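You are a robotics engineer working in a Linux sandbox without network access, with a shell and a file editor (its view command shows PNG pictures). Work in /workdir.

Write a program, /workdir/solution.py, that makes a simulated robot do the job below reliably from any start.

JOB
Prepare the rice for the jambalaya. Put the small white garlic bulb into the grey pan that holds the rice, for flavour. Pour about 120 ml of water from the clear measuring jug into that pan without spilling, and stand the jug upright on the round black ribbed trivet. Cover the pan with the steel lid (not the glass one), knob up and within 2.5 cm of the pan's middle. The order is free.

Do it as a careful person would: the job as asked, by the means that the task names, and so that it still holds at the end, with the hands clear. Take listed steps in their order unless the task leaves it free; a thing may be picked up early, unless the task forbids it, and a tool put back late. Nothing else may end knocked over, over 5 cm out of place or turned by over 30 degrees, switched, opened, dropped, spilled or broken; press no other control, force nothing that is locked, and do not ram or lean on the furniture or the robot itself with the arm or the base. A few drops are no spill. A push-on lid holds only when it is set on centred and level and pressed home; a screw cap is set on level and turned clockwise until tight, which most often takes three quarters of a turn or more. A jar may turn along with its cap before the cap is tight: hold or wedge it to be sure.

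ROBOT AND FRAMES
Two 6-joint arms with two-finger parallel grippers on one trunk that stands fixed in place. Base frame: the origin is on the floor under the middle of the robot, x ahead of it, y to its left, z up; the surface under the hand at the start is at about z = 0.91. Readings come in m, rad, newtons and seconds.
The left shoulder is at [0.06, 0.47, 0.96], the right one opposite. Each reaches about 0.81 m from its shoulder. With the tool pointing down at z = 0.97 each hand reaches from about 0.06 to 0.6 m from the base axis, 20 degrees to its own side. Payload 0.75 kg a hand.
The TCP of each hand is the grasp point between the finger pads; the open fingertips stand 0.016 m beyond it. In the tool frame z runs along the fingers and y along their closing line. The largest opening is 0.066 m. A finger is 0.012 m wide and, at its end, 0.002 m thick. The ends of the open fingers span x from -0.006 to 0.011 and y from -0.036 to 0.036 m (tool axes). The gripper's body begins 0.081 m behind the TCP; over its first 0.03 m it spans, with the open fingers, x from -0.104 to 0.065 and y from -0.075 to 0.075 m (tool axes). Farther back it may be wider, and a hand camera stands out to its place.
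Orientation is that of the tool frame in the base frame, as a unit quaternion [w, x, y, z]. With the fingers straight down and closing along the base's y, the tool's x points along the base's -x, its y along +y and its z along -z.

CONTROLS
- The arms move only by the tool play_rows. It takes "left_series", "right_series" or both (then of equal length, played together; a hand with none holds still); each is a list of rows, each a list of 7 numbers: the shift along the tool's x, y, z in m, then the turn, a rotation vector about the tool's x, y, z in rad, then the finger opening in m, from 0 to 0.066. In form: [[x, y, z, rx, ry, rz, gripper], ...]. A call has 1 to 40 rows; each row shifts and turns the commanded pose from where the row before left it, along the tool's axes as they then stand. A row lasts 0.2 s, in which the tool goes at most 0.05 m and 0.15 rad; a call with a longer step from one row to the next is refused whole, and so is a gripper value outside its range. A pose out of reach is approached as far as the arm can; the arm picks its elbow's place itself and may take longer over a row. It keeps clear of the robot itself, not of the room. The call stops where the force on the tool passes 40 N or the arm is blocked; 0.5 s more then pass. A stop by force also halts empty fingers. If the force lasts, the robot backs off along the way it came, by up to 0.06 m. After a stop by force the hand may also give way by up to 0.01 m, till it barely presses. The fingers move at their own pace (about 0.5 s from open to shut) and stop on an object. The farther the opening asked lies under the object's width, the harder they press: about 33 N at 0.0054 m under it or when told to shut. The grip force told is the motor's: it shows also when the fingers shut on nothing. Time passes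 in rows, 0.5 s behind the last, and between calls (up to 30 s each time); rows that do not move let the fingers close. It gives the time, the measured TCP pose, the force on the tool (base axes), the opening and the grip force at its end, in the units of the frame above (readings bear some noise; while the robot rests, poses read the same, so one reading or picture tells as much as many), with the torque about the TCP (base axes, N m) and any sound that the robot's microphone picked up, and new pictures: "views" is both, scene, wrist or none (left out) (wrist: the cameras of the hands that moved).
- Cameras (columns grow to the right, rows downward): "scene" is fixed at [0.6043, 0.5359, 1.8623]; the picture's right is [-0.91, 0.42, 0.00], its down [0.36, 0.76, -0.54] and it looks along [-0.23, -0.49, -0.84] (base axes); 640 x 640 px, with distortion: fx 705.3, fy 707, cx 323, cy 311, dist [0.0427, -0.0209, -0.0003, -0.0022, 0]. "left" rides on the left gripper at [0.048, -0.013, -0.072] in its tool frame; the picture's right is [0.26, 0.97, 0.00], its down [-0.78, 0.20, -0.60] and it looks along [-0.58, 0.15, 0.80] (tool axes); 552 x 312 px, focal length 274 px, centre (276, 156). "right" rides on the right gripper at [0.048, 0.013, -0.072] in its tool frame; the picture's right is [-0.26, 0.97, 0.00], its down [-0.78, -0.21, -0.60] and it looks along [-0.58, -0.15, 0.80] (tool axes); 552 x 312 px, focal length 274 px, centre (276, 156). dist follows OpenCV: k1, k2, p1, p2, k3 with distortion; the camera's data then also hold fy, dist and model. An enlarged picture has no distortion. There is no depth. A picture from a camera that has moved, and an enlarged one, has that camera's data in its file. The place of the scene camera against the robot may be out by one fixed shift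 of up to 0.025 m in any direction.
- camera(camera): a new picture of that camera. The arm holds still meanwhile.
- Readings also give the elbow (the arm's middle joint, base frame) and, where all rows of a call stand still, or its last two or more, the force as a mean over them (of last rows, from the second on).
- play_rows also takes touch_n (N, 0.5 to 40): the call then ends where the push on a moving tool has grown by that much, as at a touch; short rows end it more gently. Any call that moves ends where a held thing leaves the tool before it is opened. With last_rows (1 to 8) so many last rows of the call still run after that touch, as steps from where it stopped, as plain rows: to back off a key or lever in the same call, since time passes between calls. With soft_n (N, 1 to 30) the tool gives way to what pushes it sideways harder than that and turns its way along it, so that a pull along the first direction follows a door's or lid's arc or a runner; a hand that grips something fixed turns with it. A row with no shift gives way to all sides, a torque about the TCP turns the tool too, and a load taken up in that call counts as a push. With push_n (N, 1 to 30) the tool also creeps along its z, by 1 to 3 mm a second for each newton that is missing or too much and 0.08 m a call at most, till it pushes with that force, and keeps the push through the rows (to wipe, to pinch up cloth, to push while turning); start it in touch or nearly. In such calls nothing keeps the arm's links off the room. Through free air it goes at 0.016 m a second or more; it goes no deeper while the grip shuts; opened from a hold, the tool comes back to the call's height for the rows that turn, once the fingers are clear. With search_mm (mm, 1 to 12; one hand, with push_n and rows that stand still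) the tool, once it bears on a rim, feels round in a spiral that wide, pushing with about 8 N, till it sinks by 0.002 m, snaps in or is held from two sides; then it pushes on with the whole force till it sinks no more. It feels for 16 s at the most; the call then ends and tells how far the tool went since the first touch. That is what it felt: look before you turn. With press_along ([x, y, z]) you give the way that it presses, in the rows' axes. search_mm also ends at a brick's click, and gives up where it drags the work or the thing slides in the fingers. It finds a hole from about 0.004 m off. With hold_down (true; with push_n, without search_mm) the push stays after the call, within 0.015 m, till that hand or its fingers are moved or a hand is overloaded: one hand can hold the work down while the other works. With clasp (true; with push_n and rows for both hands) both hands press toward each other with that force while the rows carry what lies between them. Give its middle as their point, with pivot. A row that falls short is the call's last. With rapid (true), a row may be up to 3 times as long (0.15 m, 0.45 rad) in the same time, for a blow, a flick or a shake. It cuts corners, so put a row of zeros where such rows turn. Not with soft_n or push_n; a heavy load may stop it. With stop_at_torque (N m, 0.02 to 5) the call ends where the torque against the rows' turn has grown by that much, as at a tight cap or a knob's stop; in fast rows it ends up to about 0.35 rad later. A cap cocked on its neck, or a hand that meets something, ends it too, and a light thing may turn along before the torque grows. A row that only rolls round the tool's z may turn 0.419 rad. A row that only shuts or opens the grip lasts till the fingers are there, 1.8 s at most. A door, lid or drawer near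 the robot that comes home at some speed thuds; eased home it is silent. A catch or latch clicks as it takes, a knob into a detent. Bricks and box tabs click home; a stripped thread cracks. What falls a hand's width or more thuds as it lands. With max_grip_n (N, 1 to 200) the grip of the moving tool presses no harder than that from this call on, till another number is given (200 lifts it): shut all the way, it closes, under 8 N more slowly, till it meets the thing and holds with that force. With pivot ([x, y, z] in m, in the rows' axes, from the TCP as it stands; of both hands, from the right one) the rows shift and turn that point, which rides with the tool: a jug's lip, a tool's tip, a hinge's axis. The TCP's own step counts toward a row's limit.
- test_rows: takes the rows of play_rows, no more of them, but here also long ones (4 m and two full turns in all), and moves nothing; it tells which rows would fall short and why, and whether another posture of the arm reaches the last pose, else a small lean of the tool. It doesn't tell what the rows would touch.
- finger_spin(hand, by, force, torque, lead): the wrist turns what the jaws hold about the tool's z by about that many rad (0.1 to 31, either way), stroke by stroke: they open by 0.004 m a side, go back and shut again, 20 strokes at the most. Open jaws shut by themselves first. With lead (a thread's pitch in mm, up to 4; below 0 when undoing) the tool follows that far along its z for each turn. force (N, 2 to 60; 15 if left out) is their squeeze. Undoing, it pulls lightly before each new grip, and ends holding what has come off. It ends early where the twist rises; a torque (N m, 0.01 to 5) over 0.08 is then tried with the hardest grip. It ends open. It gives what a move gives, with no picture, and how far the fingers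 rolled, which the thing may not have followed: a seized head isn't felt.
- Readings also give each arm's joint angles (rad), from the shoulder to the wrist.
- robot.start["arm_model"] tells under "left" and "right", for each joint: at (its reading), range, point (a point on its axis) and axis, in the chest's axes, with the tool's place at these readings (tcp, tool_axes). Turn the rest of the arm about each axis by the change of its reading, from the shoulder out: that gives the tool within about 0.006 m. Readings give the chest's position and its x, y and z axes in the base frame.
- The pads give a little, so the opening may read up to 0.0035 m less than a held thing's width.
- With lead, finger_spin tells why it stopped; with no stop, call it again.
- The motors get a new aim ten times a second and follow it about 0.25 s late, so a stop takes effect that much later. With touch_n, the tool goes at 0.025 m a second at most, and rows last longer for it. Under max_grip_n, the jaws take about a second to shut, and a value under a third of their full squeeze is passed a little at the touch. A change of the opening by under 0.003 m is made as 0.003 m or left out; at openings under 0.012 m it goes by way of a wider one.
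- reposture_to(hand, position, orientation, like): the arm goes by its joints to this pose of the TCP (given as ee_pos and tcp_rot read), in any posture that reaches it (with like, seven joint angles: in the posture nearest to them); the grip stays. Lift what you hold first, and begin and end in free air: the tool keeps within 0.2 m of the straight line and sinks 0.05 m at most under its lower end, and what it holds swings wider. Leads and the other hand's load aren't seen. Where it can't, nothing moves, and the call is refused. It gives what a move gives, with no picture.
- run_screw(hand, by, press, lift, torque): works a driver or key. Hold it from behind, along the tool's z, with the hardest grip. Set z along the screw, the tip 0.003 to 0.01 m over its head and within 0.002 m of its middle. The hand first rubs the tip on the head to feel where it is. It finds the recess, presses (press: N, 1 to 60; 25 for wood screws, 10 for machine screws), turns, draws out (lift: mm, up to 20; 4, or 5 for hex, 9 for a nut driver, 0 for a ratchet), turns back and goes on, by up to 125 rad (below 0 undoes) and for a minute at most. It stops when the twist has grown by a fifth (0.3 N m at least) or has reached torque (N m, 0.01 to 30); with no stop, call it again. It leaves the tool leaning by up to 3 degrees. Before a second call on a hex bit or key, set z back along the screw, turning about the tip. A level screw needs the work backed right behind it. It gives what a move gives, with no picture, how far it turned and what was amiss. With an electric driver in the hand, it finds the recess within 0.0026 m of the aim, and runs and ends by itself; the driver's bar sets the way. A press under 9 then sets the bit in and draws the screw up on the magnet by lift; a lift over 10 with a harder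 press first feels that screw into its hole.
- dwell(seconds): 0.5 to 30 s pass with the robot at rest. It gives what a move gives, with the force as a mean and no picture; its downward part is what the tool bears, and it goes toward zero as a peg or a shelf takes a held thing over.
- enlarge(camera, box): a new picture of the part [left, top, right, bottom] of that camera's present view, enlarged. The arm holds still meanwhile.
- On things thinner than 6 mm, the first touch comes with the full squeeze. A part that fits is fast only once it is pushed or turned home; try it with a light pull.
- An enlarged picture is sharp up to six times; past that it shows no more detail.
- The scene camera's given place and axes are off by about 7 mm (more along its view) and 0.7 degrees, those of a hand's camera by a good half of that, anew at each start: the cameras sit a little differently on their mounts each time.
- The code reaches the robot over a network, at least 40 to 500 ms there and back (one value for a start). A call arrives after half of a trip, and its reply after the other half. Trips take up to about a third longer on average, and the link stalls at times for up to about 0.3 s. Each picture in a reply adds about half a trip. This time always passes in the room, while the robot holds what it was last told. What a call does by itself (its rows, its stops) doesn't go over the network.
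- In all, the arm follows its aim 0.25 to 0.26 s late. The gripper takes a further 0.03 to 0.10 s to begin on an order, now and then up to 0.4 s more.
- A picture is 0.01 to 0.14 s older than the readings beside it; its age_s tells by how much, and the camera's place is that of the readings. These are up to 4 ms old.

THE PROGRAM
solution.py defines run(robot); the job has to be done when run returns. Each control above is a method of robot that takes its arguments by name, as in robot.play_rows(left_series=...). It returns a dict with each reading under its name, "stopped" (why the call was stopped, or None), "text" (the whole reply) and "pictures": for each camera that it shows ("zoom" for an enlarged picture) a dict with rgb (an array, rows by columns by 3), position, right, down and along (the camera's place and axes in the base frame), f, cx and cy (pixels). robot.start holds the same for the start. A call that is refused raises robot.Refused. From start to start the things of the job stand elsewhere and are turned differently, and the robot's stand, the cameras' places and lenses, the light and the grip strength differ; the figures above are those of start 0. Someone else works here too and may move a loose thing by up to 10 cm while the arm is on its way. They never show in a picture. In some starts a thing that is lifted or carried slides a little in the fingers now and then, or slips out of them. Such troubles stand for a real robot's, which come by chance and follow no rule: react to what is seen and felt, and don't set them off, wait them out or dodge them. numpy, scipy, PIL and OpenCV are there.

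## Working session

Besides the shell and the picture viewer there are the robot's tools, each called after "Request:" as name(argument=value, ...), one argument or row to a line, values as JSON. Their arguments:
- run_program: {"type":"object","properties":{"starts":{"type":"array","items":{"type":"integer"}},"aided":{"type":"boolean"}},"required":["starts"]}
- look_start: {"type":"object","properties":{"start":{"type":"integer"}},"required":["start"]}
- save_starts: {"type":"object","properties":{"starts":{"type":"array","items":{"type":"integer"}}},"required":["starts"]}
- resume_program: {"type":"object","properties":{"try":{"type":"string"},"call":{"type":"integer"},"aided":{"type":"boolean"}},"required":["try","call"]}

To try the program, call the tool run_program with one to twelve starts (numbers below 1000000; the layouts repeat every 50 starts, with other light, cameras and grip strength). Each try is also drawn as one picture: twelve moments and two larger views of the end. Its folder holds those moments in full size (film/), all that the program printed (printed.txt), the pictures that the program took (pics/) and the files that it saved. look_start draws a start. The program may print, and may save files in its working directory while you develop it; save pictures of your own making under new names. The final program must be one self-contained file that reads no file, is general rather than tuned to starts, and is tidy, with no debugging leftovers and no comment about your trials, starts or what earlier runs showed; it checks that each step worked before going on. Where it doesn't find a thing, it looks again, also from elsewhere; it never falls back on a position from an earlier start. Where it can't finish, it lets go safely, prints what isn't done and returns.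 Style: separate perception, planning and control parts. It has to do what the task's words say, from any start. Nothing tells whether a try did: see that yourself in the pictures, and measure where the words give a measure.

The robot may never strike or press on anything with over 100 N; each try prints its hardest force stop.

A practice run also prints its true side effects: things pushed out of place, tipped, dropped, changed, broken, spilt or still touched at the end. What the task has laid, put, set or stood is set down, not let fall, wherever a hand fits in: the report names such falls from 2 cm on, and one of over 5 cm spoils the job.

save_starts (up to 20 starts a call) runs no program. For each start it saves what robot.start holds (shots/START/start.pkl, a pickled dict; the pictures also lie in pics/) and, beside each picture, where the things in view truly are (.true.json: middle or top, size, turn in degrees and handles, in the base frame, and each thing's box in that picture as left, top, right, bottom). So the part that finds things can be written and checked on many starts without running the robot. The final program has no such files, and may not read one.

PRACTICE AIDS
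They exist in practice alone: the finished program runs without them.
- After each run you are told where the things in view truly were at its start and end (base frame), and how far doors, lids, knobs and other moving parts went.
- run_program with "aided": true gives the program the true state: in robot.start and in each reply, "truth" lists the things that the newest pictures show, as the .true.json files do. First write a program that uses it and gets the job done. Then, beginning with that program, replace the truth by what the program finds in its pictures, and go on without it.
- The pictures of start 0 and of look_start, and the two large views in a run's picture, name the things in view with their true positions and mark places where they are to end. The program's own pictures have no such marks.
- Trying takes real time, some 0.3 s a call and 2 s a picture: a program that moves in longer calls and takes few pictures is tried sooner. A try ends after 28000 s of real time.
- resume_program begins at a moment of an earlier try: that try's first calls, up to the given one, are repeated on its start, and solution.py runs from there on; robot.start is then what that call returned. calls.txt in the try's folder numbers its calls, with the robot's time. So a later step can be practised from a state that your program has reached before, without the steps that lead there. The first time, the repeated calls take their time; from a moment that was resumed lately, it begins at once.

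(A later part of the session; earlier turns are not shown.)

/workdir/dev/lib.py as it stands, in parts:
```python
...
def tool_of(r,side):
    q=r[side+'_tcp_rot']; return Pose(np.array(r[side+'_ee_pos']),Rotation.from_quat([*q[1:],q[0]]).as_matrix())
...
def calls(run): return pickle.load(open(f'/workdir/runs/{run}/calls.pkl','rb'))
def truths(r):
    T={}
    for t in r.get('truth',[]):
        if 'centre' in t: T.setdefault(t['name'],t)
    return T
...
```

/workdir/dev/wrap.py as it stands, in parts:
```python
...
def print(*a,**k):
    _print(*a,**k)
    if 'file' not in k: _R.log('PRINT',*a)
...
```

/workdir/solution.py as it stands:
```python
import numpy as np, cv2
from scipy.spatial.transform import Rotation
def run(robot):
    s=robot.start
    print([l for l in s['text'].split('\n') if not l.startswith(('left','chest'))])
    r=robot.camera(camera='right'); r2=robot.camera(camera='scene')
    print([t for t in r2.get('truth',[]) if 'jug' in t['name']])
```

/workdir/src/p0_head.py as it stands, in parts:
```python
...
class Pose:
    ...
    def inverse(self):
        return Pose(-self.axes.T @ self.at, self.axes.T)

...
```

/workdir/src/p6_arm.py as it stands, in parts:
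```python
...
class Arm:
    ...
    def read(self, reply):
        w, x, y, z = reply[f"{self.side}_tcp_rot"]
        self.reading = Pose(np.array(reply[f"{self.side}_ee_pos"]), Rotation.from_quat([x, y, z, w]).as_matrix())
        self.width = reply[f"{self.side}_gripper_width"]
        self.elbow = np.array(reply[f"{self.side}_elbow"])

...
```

```bash
cd /workdir; cat > dev/jhandle.py <<'EOF'
exec(open('/workdir/dev/lib.py').read())
import re,os
for run in sys.argv[1:]:
    L=open(f'/workdir/runs/{run}/log.txt').read()
    ns=re.findall(r'\[(\d+) \d+s\] grip jug rim=False',L); st,cs,_=calls(run)
    for n in ns[-1:]:
        o=[]; t0=None
        for c in cs:
            if c[0]<int(n): continue
            r=c[3]
            if 'right_gripper_width' in r:
                w=r['right_gripper_width']; t0=t0 or r['time_s']; T=tool_of(r,'right'); t=r['time_s']
                if w>0.02: break
            J=truths(r).get('measuring jug')
            if J and c[1]=='play_rows':
                h=np.round(T.inverse()(J['handles'][0])*1000).astype(int); m=np.round(T.inverse()(J['centre'])*1000).astype(int)
                o.append(f"{t-t0:.0f}s w{w*1000:.1f} t{J['tilt']} h{h[0]},{h[1]},{h[2]} c{m[0]},{m[1]},{m[2]}")
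        print(run); print('   '+' | '.join(o))
EOF
python3 dev/jhandle.py 032_start205 023_start143 021_start125 029_start148 020_start112 023_start138; grep -h -A1 "left the tool" runs/02*/log.txt | cut -c1-150; python3 - <<'EOF'
exec(open('/workdir/dev/lib.py').read())
for run in ['020_start102','021_start123','021_start129','029_start149','029_start148','026_start131']:
    for c in calls(run)[1]:
        if c[3].get('stopped') and 'left the tool' in c[3]['stopped']: print(run,c[0],c[3]['left_gripper_width'])
EOF
```

```text
032_start205
   0s w9.7 t0 h14,-16,3 c21,-95,14 | 3s w9.0 t6 h15,-10,1 c28,-89,5 | 10s w9.1 t1 h17,-2,-7 c29,-82,-3 | 16s w9.1 t1 h18,-2,-8 c29,-81,-5 | 17s w9.0 t0 h17,-2,-8 c28,-82,-6 | 25s w8.8 t50 h30,14,-14 c41,-66,-8 | 29s w8.8 t56 h32,14,-14 c42,-66,-8 | 33s w8.8 t58 h32,14,-15 c41,-66,-8 | 35s w8.8 t48 h30,13,-14 c40,-67,-8 | 43s w9.0 t0 h17,-2,-8 c28,-82,-6 | 53s w8.8 t54 h32,14,-15 c41,-67,-9 | 57s w8.8 t60 h33,14,-15 c43,-66,-9 | 61s w8.8 t62 h34,14,-15 c44,-66,-9 | 63s w8.8 t52 h32,13,-14 c41,-67,-9 | 72s w8.2 t1 h16,-2,-12 c29,-82,-13 | 84s w6.1 t52 h28,13,-24 c37,-67,-17 | 86s w6.1 t54 h28,12,-24 c37,-68,-18 | 89s w6.1 t61 h29,13,-24 c38,-67,-18 | 93s w6.1 t62 h29,13,-24 c39,-67,-18 | 96s w6.1 t53 h27,13,-23 c36,-67,-17 | 104s w4.9 t4 h10,-1,-24 c22,-81,-21 | 106s w4.9 t3 h10,-3,-23 c21,-83,-21 | 116s w4.9 t0 h12,-5,-23 c22,-85,-20 | 122s w4.9 t2 h11,-5,-22 c22,-85,-19 | 124s w4.9 t0 h11,-6,-23 c21,-86,-20 | 126s w4.9 t0 h11,-7,-22 c21,-87,-20 | 128s w4.9 t1 h11,-8,-22 c21,-88,-20 | 129s w4.9 t1 h11,-8,-22 c21,-88,-20
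023_start143
   0s w7.4 t0 h19,-7,7 c21,-86,22 | 3s w5.9 t7 h20,-5,5 c32,-85,5 | 12s w5.6 t5 h26,0,-4 c35,-80,0 | 16s w5.6 t1 h24,0,-4 c33,-80,0 | 18s w5.6 t0 h25,-1,-5 c35,-80,-1 | 21s w5.6 t0 h24,0,-4 c34,-81,0 | 22s w5.6 t2 h24,0,-5 c33,-81,-1 | 23s w5.6 t1 h25,-1,-5 c34,-80,-1 | 34s w5.2 t44 h27,-1,-10 c36,-82,-8 | 37s w5.2 t47 h27,-2,-10 c36,-82,-7 | 41s w5.2 t55 h27,-2,-10 c36,-82,-8 | 46s w5.2 t58 h27,-2,-11 c36,-82,-8 | 48s w5.2 t48 h27,-2,-10 c36,-82,-7 | 57s w5.2 t31 h27,0,-9 c36,-81,-5 | 61s w4.4 t4 h23,0,-11 c33,-81,-7 | 71s w4.1 t51 h24,-1,-17 c33,-81,-15 | 74s w4.1 t54 h25,-1,-17 c33,-81,-15 | 78s w3.3 t61 h23,-1,-20 c32,-82,-18 | 82s w3.3 t63 h23,-1,-20 c32,-82,-19 | 84s w3.3 t53 h23,-1,-20 c33,-81,-18 | 93s w3.3 t30 h22,-1,-19 c31,-80,-16 | 97s w3.3 t4 h20,-1,-18 c29,-82,-14 | 106s w3.0 t2 h16,-2,-15 c25,-82,-12 | 109s w3.0 t1 h16,-3,-15 c26,-83,-13 | 111s w3.0 t1 h15,-3,-15 c25,-83,-13 | 114s w3.0 t1 h15,-3,-15 c25,-83,-13 | 115s w3.0 t1 h15,-4,-15 c25,-83,-13 | 117s w3.0 t2 h15,-4,-15 c25,-84,-14 | 118s w3.0 t2 h16,-4,-15 c25,-84,-14
021_start125
   0s w7.0 t0 h17,-8,3 c14,-87,19 | 3s w5.7 t6 h18,-8,2 c26,-88,4 | 14s w6.2 t12 h23,-1,-5 c30,-81,0 | 32s w6.2 t3 h21,-2,-5 c28,-82,-2 | 33s w6.2 t3 h22,-2,-6 c29,-83,-2 | 38s w6.2 t0 h21,-2,-5 c28,-82,-2 | 50s w6.0 t53 h25,1,-7 c31,-80,-4 | 54s w6.0 t60 h25,2,-7 c32,-79,-4 | 59s w6.0 t62 h26,1,-7 c32,-79,-4 | 62s w6.0 t52 h25,2,-7 c31,-79,-5 | 68s w5.5 t3 h20,-2,-9 c27,-83,-8 | 77s w5.5 t57 h24,2,-11 c30,-78,-9 | 81s w5.5 t64 h25,2,-11 c30,-79,-10 | 85s w5.5 t66 h24,2,-11 c31,-79,-9 | 88s w5.5 t56 h23,2,-11 c30,-79,-8 | 94s w5.5 t0 h18,-3,-9 c25,-83,-6 | 103s w4.1 t58 h22,1,-18 c28,-79,-17 | 107s w4.1 t65 h21,2,-18 c28,-79,-17 | 111s w4.1 t66 h21,2,-18 c27,-79,-17 | 114s w3.2 t57 h21,1,-23 c26,-79,-21 | 120s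 w3.2 t1 h16,-3,-21 c22,-83,-19 | 131s w3.2 t1 h18,-2,-17 c24,-82,-15 | 137s w3.2 t0 h17,-2,-17 c24,-82,-14 | 140s w3.2 t0 h18,-2,-17 c24,-83,-14 | 142s w3.2 t0 h18,-2,-17 c24,-83,-14 | 144s w3.2 t1 h17,-2,-16 c24,-82,-14 | 146s w3.2 t2 h18,-3,-16 c23,-83,-15 | 148s w3.2 t2 h18,-3,-17 c24,-84,-15
029_start148
   0s w5.6 t0 h20,-2,-4 c27,77,7 | 3s w5.0 t2 h21,-4,-4 c31,77,-1 | 12s w5.0 t1 h21,-3,-5 c31,76,-2 | 16s w5.0 t1 h21,-4,-5 c31,76,-1 | 29s w5.0 t39 h26,-1,-5 c35,79,-2 | 37s w5.0 t50 h26,0,-5 c35,80,-3 | 41s w5.0 t59 h26,0,-6 c35,80,-3 | 46s w5.0 t60 h26,0,-6 c35,80,-4 | 48s w5.0 t51 h26,-1,-6 c36,80,-3 | 56s w4.3 t39 h27,-1,-8 c36,79,-6 | 65s w2.7 t6 h19,-3,-18 c28,77,-14 | 66s w2.7 t6 h18,-3,-17 c28,77,-15 | 79s w2.7 t43 h23,-1,-18 c33,79,-15 | 87s w2.7 t55 h24,0,-18 c33,80,-16 | 91s w2.7 t63 h24,0,-18 c33,80,-16 | 95s w2.7 t64 h23,0,-18 c33,80,-16 | 98s w2.7 t56 h23,1,-19 c33,80,-16 | 106s w2.7 t43 h23,0,-19 c32,79,-16 | 115s w2.7 t1 h19,-3,-18 c28,77,-15 | 117s w2.7 t1 h18,-3,-17 c28,78,-14 | 124s w2.7 t1 h19,-3,-18 c28,77,-15 | 129s w2.7 t1 h19,-2,-18 c27,78,-14 | 132s w2.7 t1 h18,-2,-18 c27,78,-15 | 134s w2.7 t2 h18,-3,-18 c27,78,-15 | 135s w2.7 t2 h18,-2,-17 c27,78,-15
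020_start112
   0s w8.4 t0 h18,-3,-7 c21,75,12 | 3s w5.2 t9 h19,-4,-8 c33,75,-6 | 9s w5.2 t2 h18,-4,-8 c32,75,-6 | 13s w5.2 t0 h18,-5,-8 c32,75,-6 | 22s w3.8 t49 h24,-1,-12 c39,78,-11 | 26s w3.8 t56 h24,-1,-13 c38,78,-11 | 30s w3.8 t59 h25,0,-13 c39,79,-11 | 32s w3.8 t49 h24,0,-12 c38,78,-11 | 40s w3.8 t2 h22,-5,-13 c37,74,-10 | 51s w3.8 t54 h24,-1,-12 c39,78,-11 | 52s w3.8 t54 h24,-1,-12 c38,79,-11 | 56s w3.8 t60 h24,-1,-12 c38,79,-11 | 61s w3.8 t62 h25,0,-12 c39,79,-11 | 63s w3.8 t52 h24,-1,-12 c39,78,-11 | 72s w3.4 t1 h22,-5,-16 c36,75,-12 | 73s w3.4 t1 h22,-4,-16 c36,75,-13 | 84s w3.4 t53 h24,-1,-15 c38,79,-13 | 85s w3.4 t54 h25,-1,-15 c38,79,-13 | 89s w3.4 t60 h24,0,-15 c38,79,-13 | 93s w3.4 t62 h24,-1,-14 c38,79,-13 | 95s w3.4 t52 h24,-1,-15 c38,78,-13 | 104s w3.4 t3 h23,-4,-16 c36,75,-13 | 106s w3.4 t1 h22,-5,-15 c36,75,-12 | 113s w3.4 t1 h23,-5,-14 c36,75,-12 | 117s w3.4 t0 h23,-5,-14 c36,74,-12 | 119s w3.4 t0 h22,-5,-15 c36,74,-12 | 122s w3.4 t0 h23,-6,-15 c36,74,-12 | 124s w3.4 t1 h22,-6,-15 c36,74,-12 | 124s w3.4 t1 h22,-6,-15 c36,73,-12
023_start138
   0s w8.3 t0 h11,-25,9 c13,52,29 | 3s w8.3 t8 h15,-25,8 c27,54,19 | 9s w8.3 t1 h12,-27,8 c25,53,17 | 13s w8.3 t1 h11,-26,8 c25,53,16 | 20s w8.0 t48 h32,-9,13 c47,70,13 | 24s w8.0 t55 h33,-6,13 c48,74,12 | 29s w8.0 t57 h33,-5,14 c48,75,13 | 31s w8.0 t48 h32,-9,13 c46,70,14 | 37s w8.0 t0 h12,-27,8 c23,53,16 | 45s w8.0 t52 h33,-7,14 c47,73,13 | 49s w8.0 t59 h33,-3,13 c47,76,13 | 54s w8.0 t61 h34,-2,13 c48,77,13 | 56s w8.0 t51 h32,-7,14 c47,73,13 | 62s w8.0 t1 h12,-27,8 c22,53,16 | 70s w8.0 t53 h32,-6,13 c47,73,14 | 74s w8.0 t60 h33,-3,13 c48,77,13 | 78s w8.0 t62 h34,-2,14 c47,77,13 | 81s w8.0 t52 h32,-6,13 c47,73,14 | 87s w8.0 t1 h12,-27,8 c23,53,17 | 94s w8.0 t2 h13,-22,14 c26,57,24 | 97s w8.0 t1 h14,-22,15 c27,57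,25 | 100s w8.0 t0 h13,-22,15 c26,57,25 | 103s w8.0 t1 h11,-23,14 c25,55,24 | 105s w8.0 t1 h11,-23,15 c25,55,23 | 106s w8.0 t1 h11,-24,15 c25,56,22
[34 54s] play_rows ['stopped in row 8 (left hand): the held thing left the tool; the commanded pose is now the measured one']
[36 57s] PRINT Trying again, because the garlic slipped out of the fingers.
--
[30 44s] play_rows ['stopped in row 7 (left hand): the held thing left the tool; the commanded pose is now the measured one']
[32 47s] PRINT Trying again, because the garlic slipped out of the fingers.
--
[48 129s] play_rows ['stopped in row 32 (left hand): the held thing left the tool; the commanded pose is now the measured one']
[48 129s] lower raised Setback('the garlic slipped out of the fingers')
--
[32 80s] play_rows ['stopped in row 8 (left hand): the held thing left the tool; the commanded pose is now the measured one']
[34 84s] PRINT Trying again, because the steel lid slipped out of the fingers.
--
[58 137s] play_rows ['stopped in row 6 (left hand): the held thing left the tool; the commanded pose is now the measured one']
[58 137s] PRINT Trying again, because the steel lid slipped out of the fingers.
--
[231 646s] play_rows ['stopped in row 5 (left hand): the held thing left the tool; the commanded pose is now the measured one']
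[231 646s] PRINT Trying again, because the steel lid slipped out of the fingers.
--
[48 147s] play_rows ['heard: thud', 'stopped in row 40 (left hand): the held thing left the tool; the commanded pose is now the measured one']
[48 147s] PRINT Trying again, because the garlic slipped out of the fingers.
020_start102 34 0.0
021_start123 30 0.0
021_start129 48 0.0
029_start149 48 0.0
029_start148 231 0.0
```

```bash
cd /workdir && cat build.sh && wc -l src/* && cat src/p6_arm.py
```

```text
#!/bin/sh
# build.sh            -> final solution.py ; build.sh dev [extra files] -> with logging wrapper
cd /workdir
if [ "$1" = dev ]; then shift; cat src/p*.py dev/wrap.py "$@" > solution.py; else cat src/p*.py > solution.py; fi
python3 -c "import ast;ast.parse(open('/workdir/solution.py').read())"
   107 src/p0_head.py
   210 src/p1_engine.py
   199 src/p2_shapes.py
   321 src/p3_find.py
   188 src/p4_world.py
   549 src/p5_plan.py
   308 src/p6_arm.py
   455 src/p7_job.py
  2337 total


# ======================================================================================
# Control: one arm
# ======================================================================================

ROW_TIME, MOST_ROWS, ROW_SHIFT, ROW_TURN = 0.2, 40, 0.048, 0.145
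BRISK, STEADY, GENTLE = (0.16, 0.6), (0.1, 0.45), (0.035, 0.2)  # speeds of shift and of turn
# How far the joints trail their commands, turning backward and forward, and how a full jug adds to it.
FRICTION = np.array([[0.0, -0.036, -0.008, -0.003, -0.011, 0.0], [0.0, 0.0, 0.009, 0.005, 0.002, 0.0]])
AT_EASE = 0.4 * FRICTION.sum(axis=0)  # leads with which the arm neither lifts nor presses
JUG_SAG = np.array([0.0, -0.015, -0.007, 0.0, 0.0, 0.0])
NUDGE = np.array([0.002, 0.008, 0.004, 0.003, 0.003, 0.003])  # what a joint that sticks is given more
# With the elbow straighter than this, shoulder and elbow must not work against each other,
# or their friction adds up to what reads as a hard push.
STRETCHED, STRETCHED_WITH_JUG, WELL_BENT = 0.95, 1.3, 1.5


def eased(route, speed):
    """One pose for each row along a route, with a soft start and a soft end."""
    places, axes = in_steps(route, speed[0] * ROW_TIME / 4, speed[1] * ROW_TIME / 4)
    index, last, poses = 0, len(places) - 1, []
    while index < last:
        index += min(4, len(poses) + 1, max((last - index + 1) // 2, 1))
        poses.append(Pose(places[index], axes[index]))
    return poses


def strokes(side, route, stretched, sway):
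    """A route cut into strokes in which shoulder and elbow of a stretched arm take turns.

    The hand rises first and sinks afterwards, so it strays upward only, by a sway of the elbow at most.
    """
    done, ahead = [[route[0]]], list(route[1:])
    while ahead:
        a, b = done[-1][-1], ahead[0]
        begin, end = joints_of(side, [a, b])[:, 1:3]
        rise, sink = np.maximum([begin - end, end - begin], 0) @ [2, 1]
        tight = min(begin[1], end[1]) < stretched
        if tight and (min(rise, sink) > sway or a.gap_to(b)[0] > 0.06):
            ahead.insert(0, a.towards(b, 0.5))
        elif tight and min(rise, sink) > 0.004:
            top = with_arm_at(side, a.towards(b, rise / (rise + sink)), *np.minimum(begin, end))
            done[-1].append(top)
            done += [[top, b], [ahead.pop(0)]]
        else:
            done[-1].append(ahead.pop(0))
    return [stroke for stroke in done if len(stroke) > 1]


class Leads:
    """How far each joint's command has to be ahead of it; every move teaches this anew."""

    def __init__(self):
        self.edges, self.stretched = FRICTION.copy(), STRETCHED

    def bear_jug(self):
        self.edges, self.stretched = self.edges + JUG_SAG, max(self.stretched, STRETCHED_WITH_JUG)

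    @staticmethod
    def weights(joints):
        """The shoulder's friction grows with the reach that it bears."""
        return np.array([1, max(wrist_reach(joints[1], joints[2])[0], 0.25) / 0.45, 1, 1, 1, 1])

    def along(self, path, lead):
        """Commands for a path of joint angles, which begins with this lead, and the way each joint turns last.

        Shoulder and elbow of a stretched arm lean the same way, and change sides together in a short halt.
        """
        turning, leaning, slack, commands = np.zeros(6), np.zeros(6), path[0], []
        for before, joints in zip(path, path[1:]):
            beyond = joints - slack - np.clip(joints - slack, -0.0015, 0.0015)
            leaned, slack = leaning, slack + beyond
            turning, leaning = (np.where(beyond == 0, last, np.sign(beyond)) for last in (turning, leaning))
            tight = joints[2] < self.stretched and beyond[1:3].any()
            if tight:
                leaning[1:3] = np.sign(beyond[1:3] @ [2, 1])
            share = 0.5 + leaning * np.where(leaning == turning, 0.5, 0.37)
            wanted = (self.edges[0] + share * (self.edges[1] - self.edges[0])) * self.weights(joints)
            change = (wanted - lead) * np.abs(leaning)
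            if tight and (leaning != leaned)[1:3].any() and np.abs(change[1:3]).max() > 0.01:
                commands += [before + lead + change / 2, before + lead + change]
                lead = lead + change
            else:
                lead = lead + np.clip(change, -0.03, 0.03)
            commands.append(joints + lead)
        return np.array(commands), turning

    def learn(self, path, turning, reached):
        """With the wrist nearly straight, roll and spin do the same, and only their sum tells anything."""
        error = wrapped(path[-1] - reached)
        doubtful = error[3] / (1 + (np.sin(reached[4]) / 0.3) ** 2)
        error = wrapped(error + doubtful * np.array([0, 0, 0, -1, 0, np.cos(reached[4])]))
        stuck = (np.abs(reached - path[0]) < 0.002) & (error * turning > 0.003)
        change = (0.8 * error + stuck * turning * NUDGE) / self.weights(reached)
        self.edges = np.clip(self.edges + change * [turning < 0, turning > 0], FRICTION - 0.045, FRICTION + 0.03)


class Arm:
    """Moves one hand by poses in the world.

    The motors' reading is off from the true pose by an offset and a twist, which sightings
    correct. The reading in turn trails the command, which the leads make up for.
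    """

    def __init__(self, robot, side):
        self.robot, self.side = robot, side
        self.read(robot.start)
        self.command, self.opening, self.leads = self.reading, FULLY_OPEN, Leads()
        self.offset, self.twist, self.may_lean = np.zeros(3), np.eye(3), False
        self.load, self.grip_width, self.offset_when_empty = None, 0.0, self.offset
        picture = robot.start["pictures"][side]
        self.reported_mount = self.reading.inverse() @ View.reported_camera(picture)
        self.mount = camera_mount(picture, self.reading, self.width)

    def read(self, reply):
        w, x, y, z = reply[f"{self.side}_tcp_rot"]
        self.reading = Pose(np.array(reply[f"{self.side}_ee_pos"]), Rotation.from_quat([x, y, z, w]).as_matrix())
        self.width = reply[f"{self.side}_gripper_width"]
        self.elbow = np.array(reply[f"{self.side}_elbow"])

    @property
    def tool(self):
        return Pose(self.reading.at + self.offset, self.reading.axes @ self.twist)

    @property
    def held(self):
        return self.tool @ self.load.in_tool

    def correct_to(self, tool):
        self.offset, self.twist = tool.at - self.reading.at, self.reading.axes.T @ tool.axes

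    def correct_by_load(self, seen):
        """Correct the arm and the hold by the pose in which the held thing is seen."""
        drop = (self.tool.at - seen(self.load.held_at))[2]
        self.load.held_at = self.load.held_at + UP * max(drop - 0.01, 0.0)
        self.correct_to(Pose(seen(self.load.held_at), self.tool.axes))
        self.load.axes = self.tool.axes.T @ seen.axes

    @property
    def joints(self):
        return joints_of(self.side, [self.reading])[0]

    def blocks(self):
        """Corners of the convex parts of arm and hand; the last four are the fingers'."""
        cube = 0.03 * np.array([[x, y, z] for x in (-1, 1) for y in (-1, 1) for z in (-1, 1)])
        joints = [self.tool.advanced(-HAND_LENGTH).at, self.elbow + self.offset, shoulder_of(self.side) + self.offset]
        return ([np.concatenate([a + cube, b + cube]) for a, b in zip(joints, joints[1:])]
                + [self.tool(block.reshape(-1, 3)) for block in hand_blocks(self.width)])

    def view(self):
        """A new picture from the hand's camera, without the fingers and what they hold."""
        picture = self.robot.camera(camera=self.side)["pictures"][self.side]
        self.reading = View.reported_camera(picture) @ self.reported_mount.inverse()
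        view = View(picture, self.tool @ self.mount)
        for side in (1, -1):
            view.hide(self.tool(np.concatenate([finger_corners(self.width, side, z) for z in (0.016, -0.045, -0.07)])))
        if self.load:
            view.hide(self.held(self.load.shape.hull))
        return view

    def rows_for(self, commands):
        rows = []
        for before, after in zip([self.command] + commands, commands):
            distance, angle = before.gap_to(after)
            count = int(max(distance / ROW_SHIFT, angle / ROW_TURN)) + 1
            for part in range(count):
                begin, end = (before.towards(after, share / count) for share in (part, part + 1))
                step = begin.inverse() @ end
                rows.append(([*step.at.tolist(), *rotvec_of(step.axes).tolist(), self.opening], end))
        return rows

    def play(self, commands):
        """Send rows through these commanded poses; gives the reason if they were cut short."""
        rows = self.rows_for(commands)
        for first in range(0, len(rows), MOST_ROWS):
            series, ends = zip(*rows[first:first + MOST_ROWS])
            reply = self.robot.play_rows(**{f"{self.side}_series": list(series)})
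            self.read(reply)
            short = "out of reach" in reply["text"] or "is now the measured" in reply["text"]
            hitch = reply["stopped"] or (short and "out of reach")
            self.command = self.reading if hitch else ends[-1]
            if hitch and not reply["stopped"]:
                self.renew_command(reply[f"{self.side}_joint angles"])
            if self.load and self.width < min(0.4 * self.grip_width, self.load.grip.thinnest):
                raise Setback(f"the {self.forget_load().shape.name} slipped out of the fingers")
            if hitch:
                return hitch
        return None

    def led_by(self, leads):
        """The command that lies ahead of the reading by these leads."""
        return tool_poses(self.side, [self.joints + leads * Leads.weights(self.joints)])[0]

    def renew_command(self, posture):
        """After a row that fell short, only a pose that is given outright makes the command known again."""
        command = self.led_by(self.leads.edges.mean(axis=0))
        quaternion = np.roll(Rotation.from_matrix(command.axes).as_quat(), 1)
        with suppress(self.robot.Refused):
            self.read(self.robot.reposture_to(hand=self.side, position=command.at.tolist(),
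                                              orientation=quaternion.tolist(), like=posture))
            self.command = command

    def follow(self, readings, learn):
        commanded, present, *ahead = joints_of(self.side, [self.command, self.reading] + readings)
        path = [present, *np.clip(ahead, JOINT_LOW + 0.04, JOINT_HIGH - 0.04)]
        commands, turning = self.leads.along(path, commanded - present)
        hitch = self.play(tool_poses(self.side, commands))
        if learn and not hitch:
            self.leads.learn(path, turning, self.joints)
        return hitch

    def hold_with(self, leads):
        """Stay in place, with leads that set no joint going."""
        self.play([self.led_by(leads)] * 2)

    @contextmanager
    def leaning_freely(self):
        """Meanwhile only the TCP follows the routes, and the hand leans as it must to keep the elbow still."""
        self.may_lean = True
        try:
            yield
        finally:
            self.may_lean = False

    def paced(self, route, speed):
        """One pose for each row along a route that begins with the present reading."""
        if not self.may_lean:
            return [pose for stroke in strokes(self.side, route, self.leads.stretched, 0.9 * speed[0])
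                    for pose in eased(stroke, speed)]
        shoulder = shoulder_of(self.side)
        span = np.linalg.norm(self.reading.advanced(-HAND_LENGTH).at - shoulder)
        return [leant(pose, pose.advanced(-HAND_LENGTH).at, shoulder, span) for pose in eased(route, speed)]

    def move(self, route, speed, rest=1, learn=True):
        """Go along a route. A stop that the friction of a stretched arm may have set off is no reason to give up."""
        route = [within_reach(self.side, Pose(pose.at - self.offset, pose.axes @ self.twist.T)) for pose in route]
        for _ in range(4):
            route = [self.reading] + route
            readings = self.paced(route, speed)
            hitch = self.follow(readings + readings[-1:] * max(rest, 3 - len(readings)), learn)
            if not hitch:
                return
            if self.joints[2] > WELL_BENT:
                break
            self.leads.stretched = max(self.leads.stretched, self.joints[2] + 0.15)
            self.hold_with(self.leads.edges.mean(axis=0))
            poses = eased(route, speed)
            gaps = [distance + 0.1 * angle for distance, angle in map(self.reading.gap_to, poses)]
            route = poses[int(np.argmin(gaps)) + 2:-1:3] + poses[-1:]
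        raise Setback(f"the {self.side} arm did not get through: {hitch}")

    def settle(self, goal, tolerance):
        for _ in range(3):
            distance, angle = self.tool.gap_to(goal)
            if distance < tolerance and (self.may_lean or angle < 10 * tolerance):
                return
            self.move([goal], GENTLE)

    def go(self, route, speed, tolerance):
        self.move(route, speed)
        self.settle(route[-1], tolerance)
        distance, angle = self.tool.gap_to(route[-1])
        if distance > 0.02 + tolerance or angle > rad(9):
            raise Setback(f"the {self.side} hand did not get where it was sent")

    def sink(self, goal, farthest):
        """Go down to a goal, and on till the hand stays behind; then rest on what stops it. Tells if anything did."""
        self.move([goal.shifted(UP * 0.018)], (0.045, 0.25), learn=False)
        free, borne = self.tool.at[2] - goal.at[2] - 0.018, False
        for depth in np.arange(0.004, farthest, 0.007):
            self.move([goal.shifted(-UP * depth)], (0.02, 0.2), learn=False)
            if level_distance(self.tool.at, goal.at) > 0.025 or self.tool.gap_to(goal)[1] > rad(9):
                raise Setback(f"the {self.side} hand strayed on its way down")
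            borne = self.tool.at[2] - goal.at[2] + depth - free > 0.005
            if borne:
                break
        self.hold_with(AT_EASE)
        return borne

    def lower(self, goal):
        if not self.sink(goal, 0.04):
            raise Setback(f"nothing bears the {self.load.shape.name}")

    def slide(self, shift):
        """Shift the load a little on what bears it, and follow it if it sinks."""
        self.move([self.tool.shifted(shift - UP * 0.004)], (0.02, 0.2), rest=2, learn=False)
        self.hold_with(AT_EASE)

    def set_fingers(self, opening):
        self.opening = opening
        self.play([self.command])

    def grip(self, load):
        self.set_fingers(0.0)
        if self.width < load.grip.thinnest:
            raise Setback(f"the fingers missed the {load.shape.name}")
        self.load, self.grip_width, self.offset_when_empty = load, self.width, self.offset

    def forget_load(self):
        load, self.load, self.offset, self.leads = self.load, None, self.offset_when_empty, Leads()
        self.opening = load.opening
        return load

    def release(self):
        self.forget_load()
        self.play([self.command])
        self.play([self.command] * 2)
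```

```bash
cd /workdir && cat src/p4_world.py
```

```text
class World:
    """Where the things stand. A thing that is in a hand has no entry."""

    def __init__(self):
        self.poses, self.clutter, self.decoys = {}, [], []
        self.water = None  # in the jug, when it last stood and was clearly seen
        self.most_water = 280  # that it was seen to hold; a low guess till then

    def __getitem__(self, shape):
        return self.poses[shape]

    @property
    def lid_seat(self):
        return self[PAN].at + UP * (PAN_HEIGHT - LID_SKIRT)

    @property
    def jug_seat(self):
        return self[TRIVET].at + UP * TRIVET_HEIGHT

    def obstacles(self, besides=None):
        """Cylinders with their tops measured from the counter."""
        return self.clutter + [
            Cylinder(*pose([part.x, part.y, 0])[:2], part.radius, part.top + pose.at[2] - COUNTER, hollow=part.hollow)
            for shape, pose in self.poses.items() if shape is not besides for part in shape.bulk]

    def has_room_for(self, shape, place):
        return all(level_distance(pose.at, place) > other.radius + shape.radius - 0.025
                   for other, pose in self.poses.items() if other is not shape)

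    def rule_out_garlic(self):
        """Forget the garlic's place, and keep in mind that what the scene camera shows there is something else."""
        self.decoys.append(self.poses.pop(GARLIC).at)

    def is_decoy(self, shape, place):
        return shape is GARLIC and any(level_distance(decoy, place) < 0.025 for decoy in self.decoys)

    def note_jars(self, view, radius):
        for place in spice_jars(view):
            known = any(level_distance(place, [jar.x, jar.y]) < 0.05 for jar in self.clutter)
            apart = all(level_distance(place, pose.at) > shape.radius + 0.03 for shape, pose in self.poses.items())
            if apart and not known:
                self.clutter.append(Cylinder(place[0], place[1], radius, 0.106))

    def hide_others(self, view, shape, guess):
        """Ignore the pan where it stands in front of a thing on the counter, and the lid where it covers the pan."""
        if PAN in self.poses and guess.at[2] < COUNTER + 0.03 and level_distance(self[PAN].at, guess.at) > PAN_FLANGE:
            eye = view.camera.at
            if shape is not PAN and level_distance(self[PAN].at, eye) < level_distance(guess.at, eye):
                view.hide(self[PAN](PAN.hull))
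        if shape is PAN and LID in self.poses and self[LID].at[2] > COUNTER + PAN_HEIGHT / 2:
            view.hide(self[LID](LID.hull))

    def candidates(self, view, shape, vertical, tilt):
        """Sightings of a thing anywhere on the free counter, the likeliest first."""
        for other in (PAN, LID, TRIVET):
            if other in self.poses and other is not shape:
                view.hide(self[other](other.hull))
        tiles = [Pose(np.array([x, y, COUNTER]), np.eye(3))
                 for x in (0.35, 0.55, 0.75) for y in (-0.5, -0.3, -0.1, 0.1, 0.3, 0.5)]
        poses = [pose for pose in likely_poses(view, shape, tiles, 0.1, vertical, 60)
                 if self.has_room_for(shape, pose.at) and shape.plausible(view, pose)]
        sightings = [refine(view, shape, pose, tilt) for pose in poses[:8]]
        return sorted((each for each in sightings if each.merit > 0.35), key=lambda each: -each.merit)


class SceneCamera:
    """Finds and measures things with the fixed camera. Its frame, once levelled, is the world's."""

    def __init__(self, robot, world, arms):
        self.robot, self.world, self.arms = robot, world, arms
        self.picture = robot.start["pictures"]["scene"]
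        self.correction = None

    @property
    def eye(self):
        reported = np.array(self.picture["position"])
        return self.correction(reported) if self.correction else reported

    def view_of(self, picture, depth=np.inf):
        """A picture without those parts of the arms that are nearer than a depth."""
        camera = View.reported_camera(picture)
        view = View(picture, self.correction @ camera if self.correction else camera)
        for arm in self.arms:
            for block in arm.blocks():
                if np.linalg.norm(block - self.eye, axis=1).min() < depth:
                    view.hide(block)
        return view

    def overview(self):
        self.picture = self.robot.camera(camera="scene")["pictures"]["scene"]
        return self.view_of(self.picture)

    def close_up(self, point, radius, depth=np.inf):
        whole = self.view_of(self.picture)
        half = int(np.clip(radius * whole.pixels_per_metre(point), 54, min(whole.width, whole.height) // 2))
        middle = np.clip(whole.project(point), half, [whole.width - half, whole.height - half])
        column, row = middle.astype(int).tolist()
        box = [column - half, row - half, column + half, row + half]
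        return self.view_of(self.robot.enlarge(camera="scene", box=box)["pictures"]["zoom"], depth)

    def look_at(self, shape, guess):
        middle = guess(UP * shape.height / 2)
        if shape is JUG:
            view = self.close_up(middle, 0.145, np.linalg.norm(guess(UP * JUG_HEIGHT) - self.eye))
        else:
            view = self.close_up(middle, shape.radius + 0.03)
        self.world.hide_others(view, shape, guess)
        for arm in self.arms:
            if arm.load and arm.load.shape not in (shape, JUG):
                view.hide(arm.held(arm.load.shape.hull))
        return view

    def sight_held(self, arm, expected):
        """A view of the jug or the lid in a hand, and its sighting or None."""
        view = self.look_at(arm.load.shape, expected)
        if arm.load.shape is JUG:
            return view, locate_held_jug(view, expected)
        return view, locate_held_lid(view, expected, arm.tool.axes[:, 1])

    def sight_tool(self, arm):
        """The pose of an empty hand as its fingertips show it, or None."""
        view = self.close_up(arm.tool.at, 0.14, depth=0)
        for block in arm.blocks()[:-4]:
            view.hide(block)
        return sight_fingers(view, arm.tool, arm.width, 0.028)

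    def drift(self, shape):
        """How far a thing has moved from its known place: infinite if it is gone, and 0 if it is out of sight."""
        known = self.world[shape]
        view = self.look_at(shape, known)
        sighting = refine(view, shape, known, 0.015, 0.02 if shape is JUG else 1e-4, [0.008] * 3)
        if sighting.shown < 0.2:
            return 0.0
        if not sighting.beats(shape.least_support) or (shape is GARLIC and not shape.plausible(view, sighting.pose)):
            return np.inf
        return level_distance(self.on_level(sighting.pose, known.at[2]).at, known.at)

    def confirm(self, shape, guess, least=0.5):
        """Take a close look at a thing that stands at about this place and at this height.

        If it is there, enter it in the world and give its pose as seen.
        """
        view = self.look_at(shape, guess)
        if shape is LID and guess.at[2] > COUNTER + PAN_HEIGHT / 2:
            sighting = locate_lid_on_pan(view, guess, least)
        else:
            sighting = locate(view, shape, guess, 0.028, 0.012, 0.02, least)
        if not (sighting and shape.plausible(view, sighting.pose)):
            return None
        pose, height = (sighting.pose, guess.at[2]) if self.correction else (self.level_by(sighting.pose), COUNTER)
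        if self.world.is_decoy(shape, self.on_level(pose, height).at):
            return None
        self.world.poses[shape] = self.on_level(pose, height)
        if shape is JUG and sighting.snugness > CLEARLY_SEEN:
            self.world.water = water_in(view, pose)
            self.world.most_water = max(self.world.most_water, self.world.water)
        return pose

    def level_by(self, standing):
        """Correct the camera's pose so that a thing stands upright on the counter."""
        rotation = righting(standing.axes)
        foot = standing.at * [1, 1, 0] + UP * COUNTER
        self.correction = Pose(foot - rotation @ standing.at, rotation)
        return self.correction @ standing

    def on_level(self, pose, height):
        """A pose stood upright, and slid along the line of sight to a height."""
        ray = pose.at - self.eye
        return Pose(pose.at + ray * (height - pose.at[2]) / ray[2], yawed(pose.yaw))

    def find(self, shape):
        """Look for a thing where it last was, then all over the picture, then all over it enlarged."""
        last, least = self.world.poses.pop(shape, None), SURELY_GARLIC if shape is GARLIC else 0.5
        if last and self.confirm(shape, last, least):
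            return True
        spots = [np.array([x, y, COUNTER]) for y in (0.15, -0.15, 0.45, -0.45) for x in (0.4, 0.7)]
        if last:
            spots.sort(key=lambda spot: level_distance(spot, last.at))
        for spot in [None] + spots:
            view = self.overview() if spot is None else self.close_up(spot, 0.27)
            sought, vertical = JUG_BODY if shape is JUG else shape, 0.008 if self.correction else 0.03
            for candidate in self.world.candidates(view, sought, vertical, 0.012)[:3 if spot is None else 1]:
                height = COUNTER if self.correction else candidate.pose.at[2]
                if self.confirm(shape, self.on_level(candidate.pose, height), least):
                    return True
        return False
```

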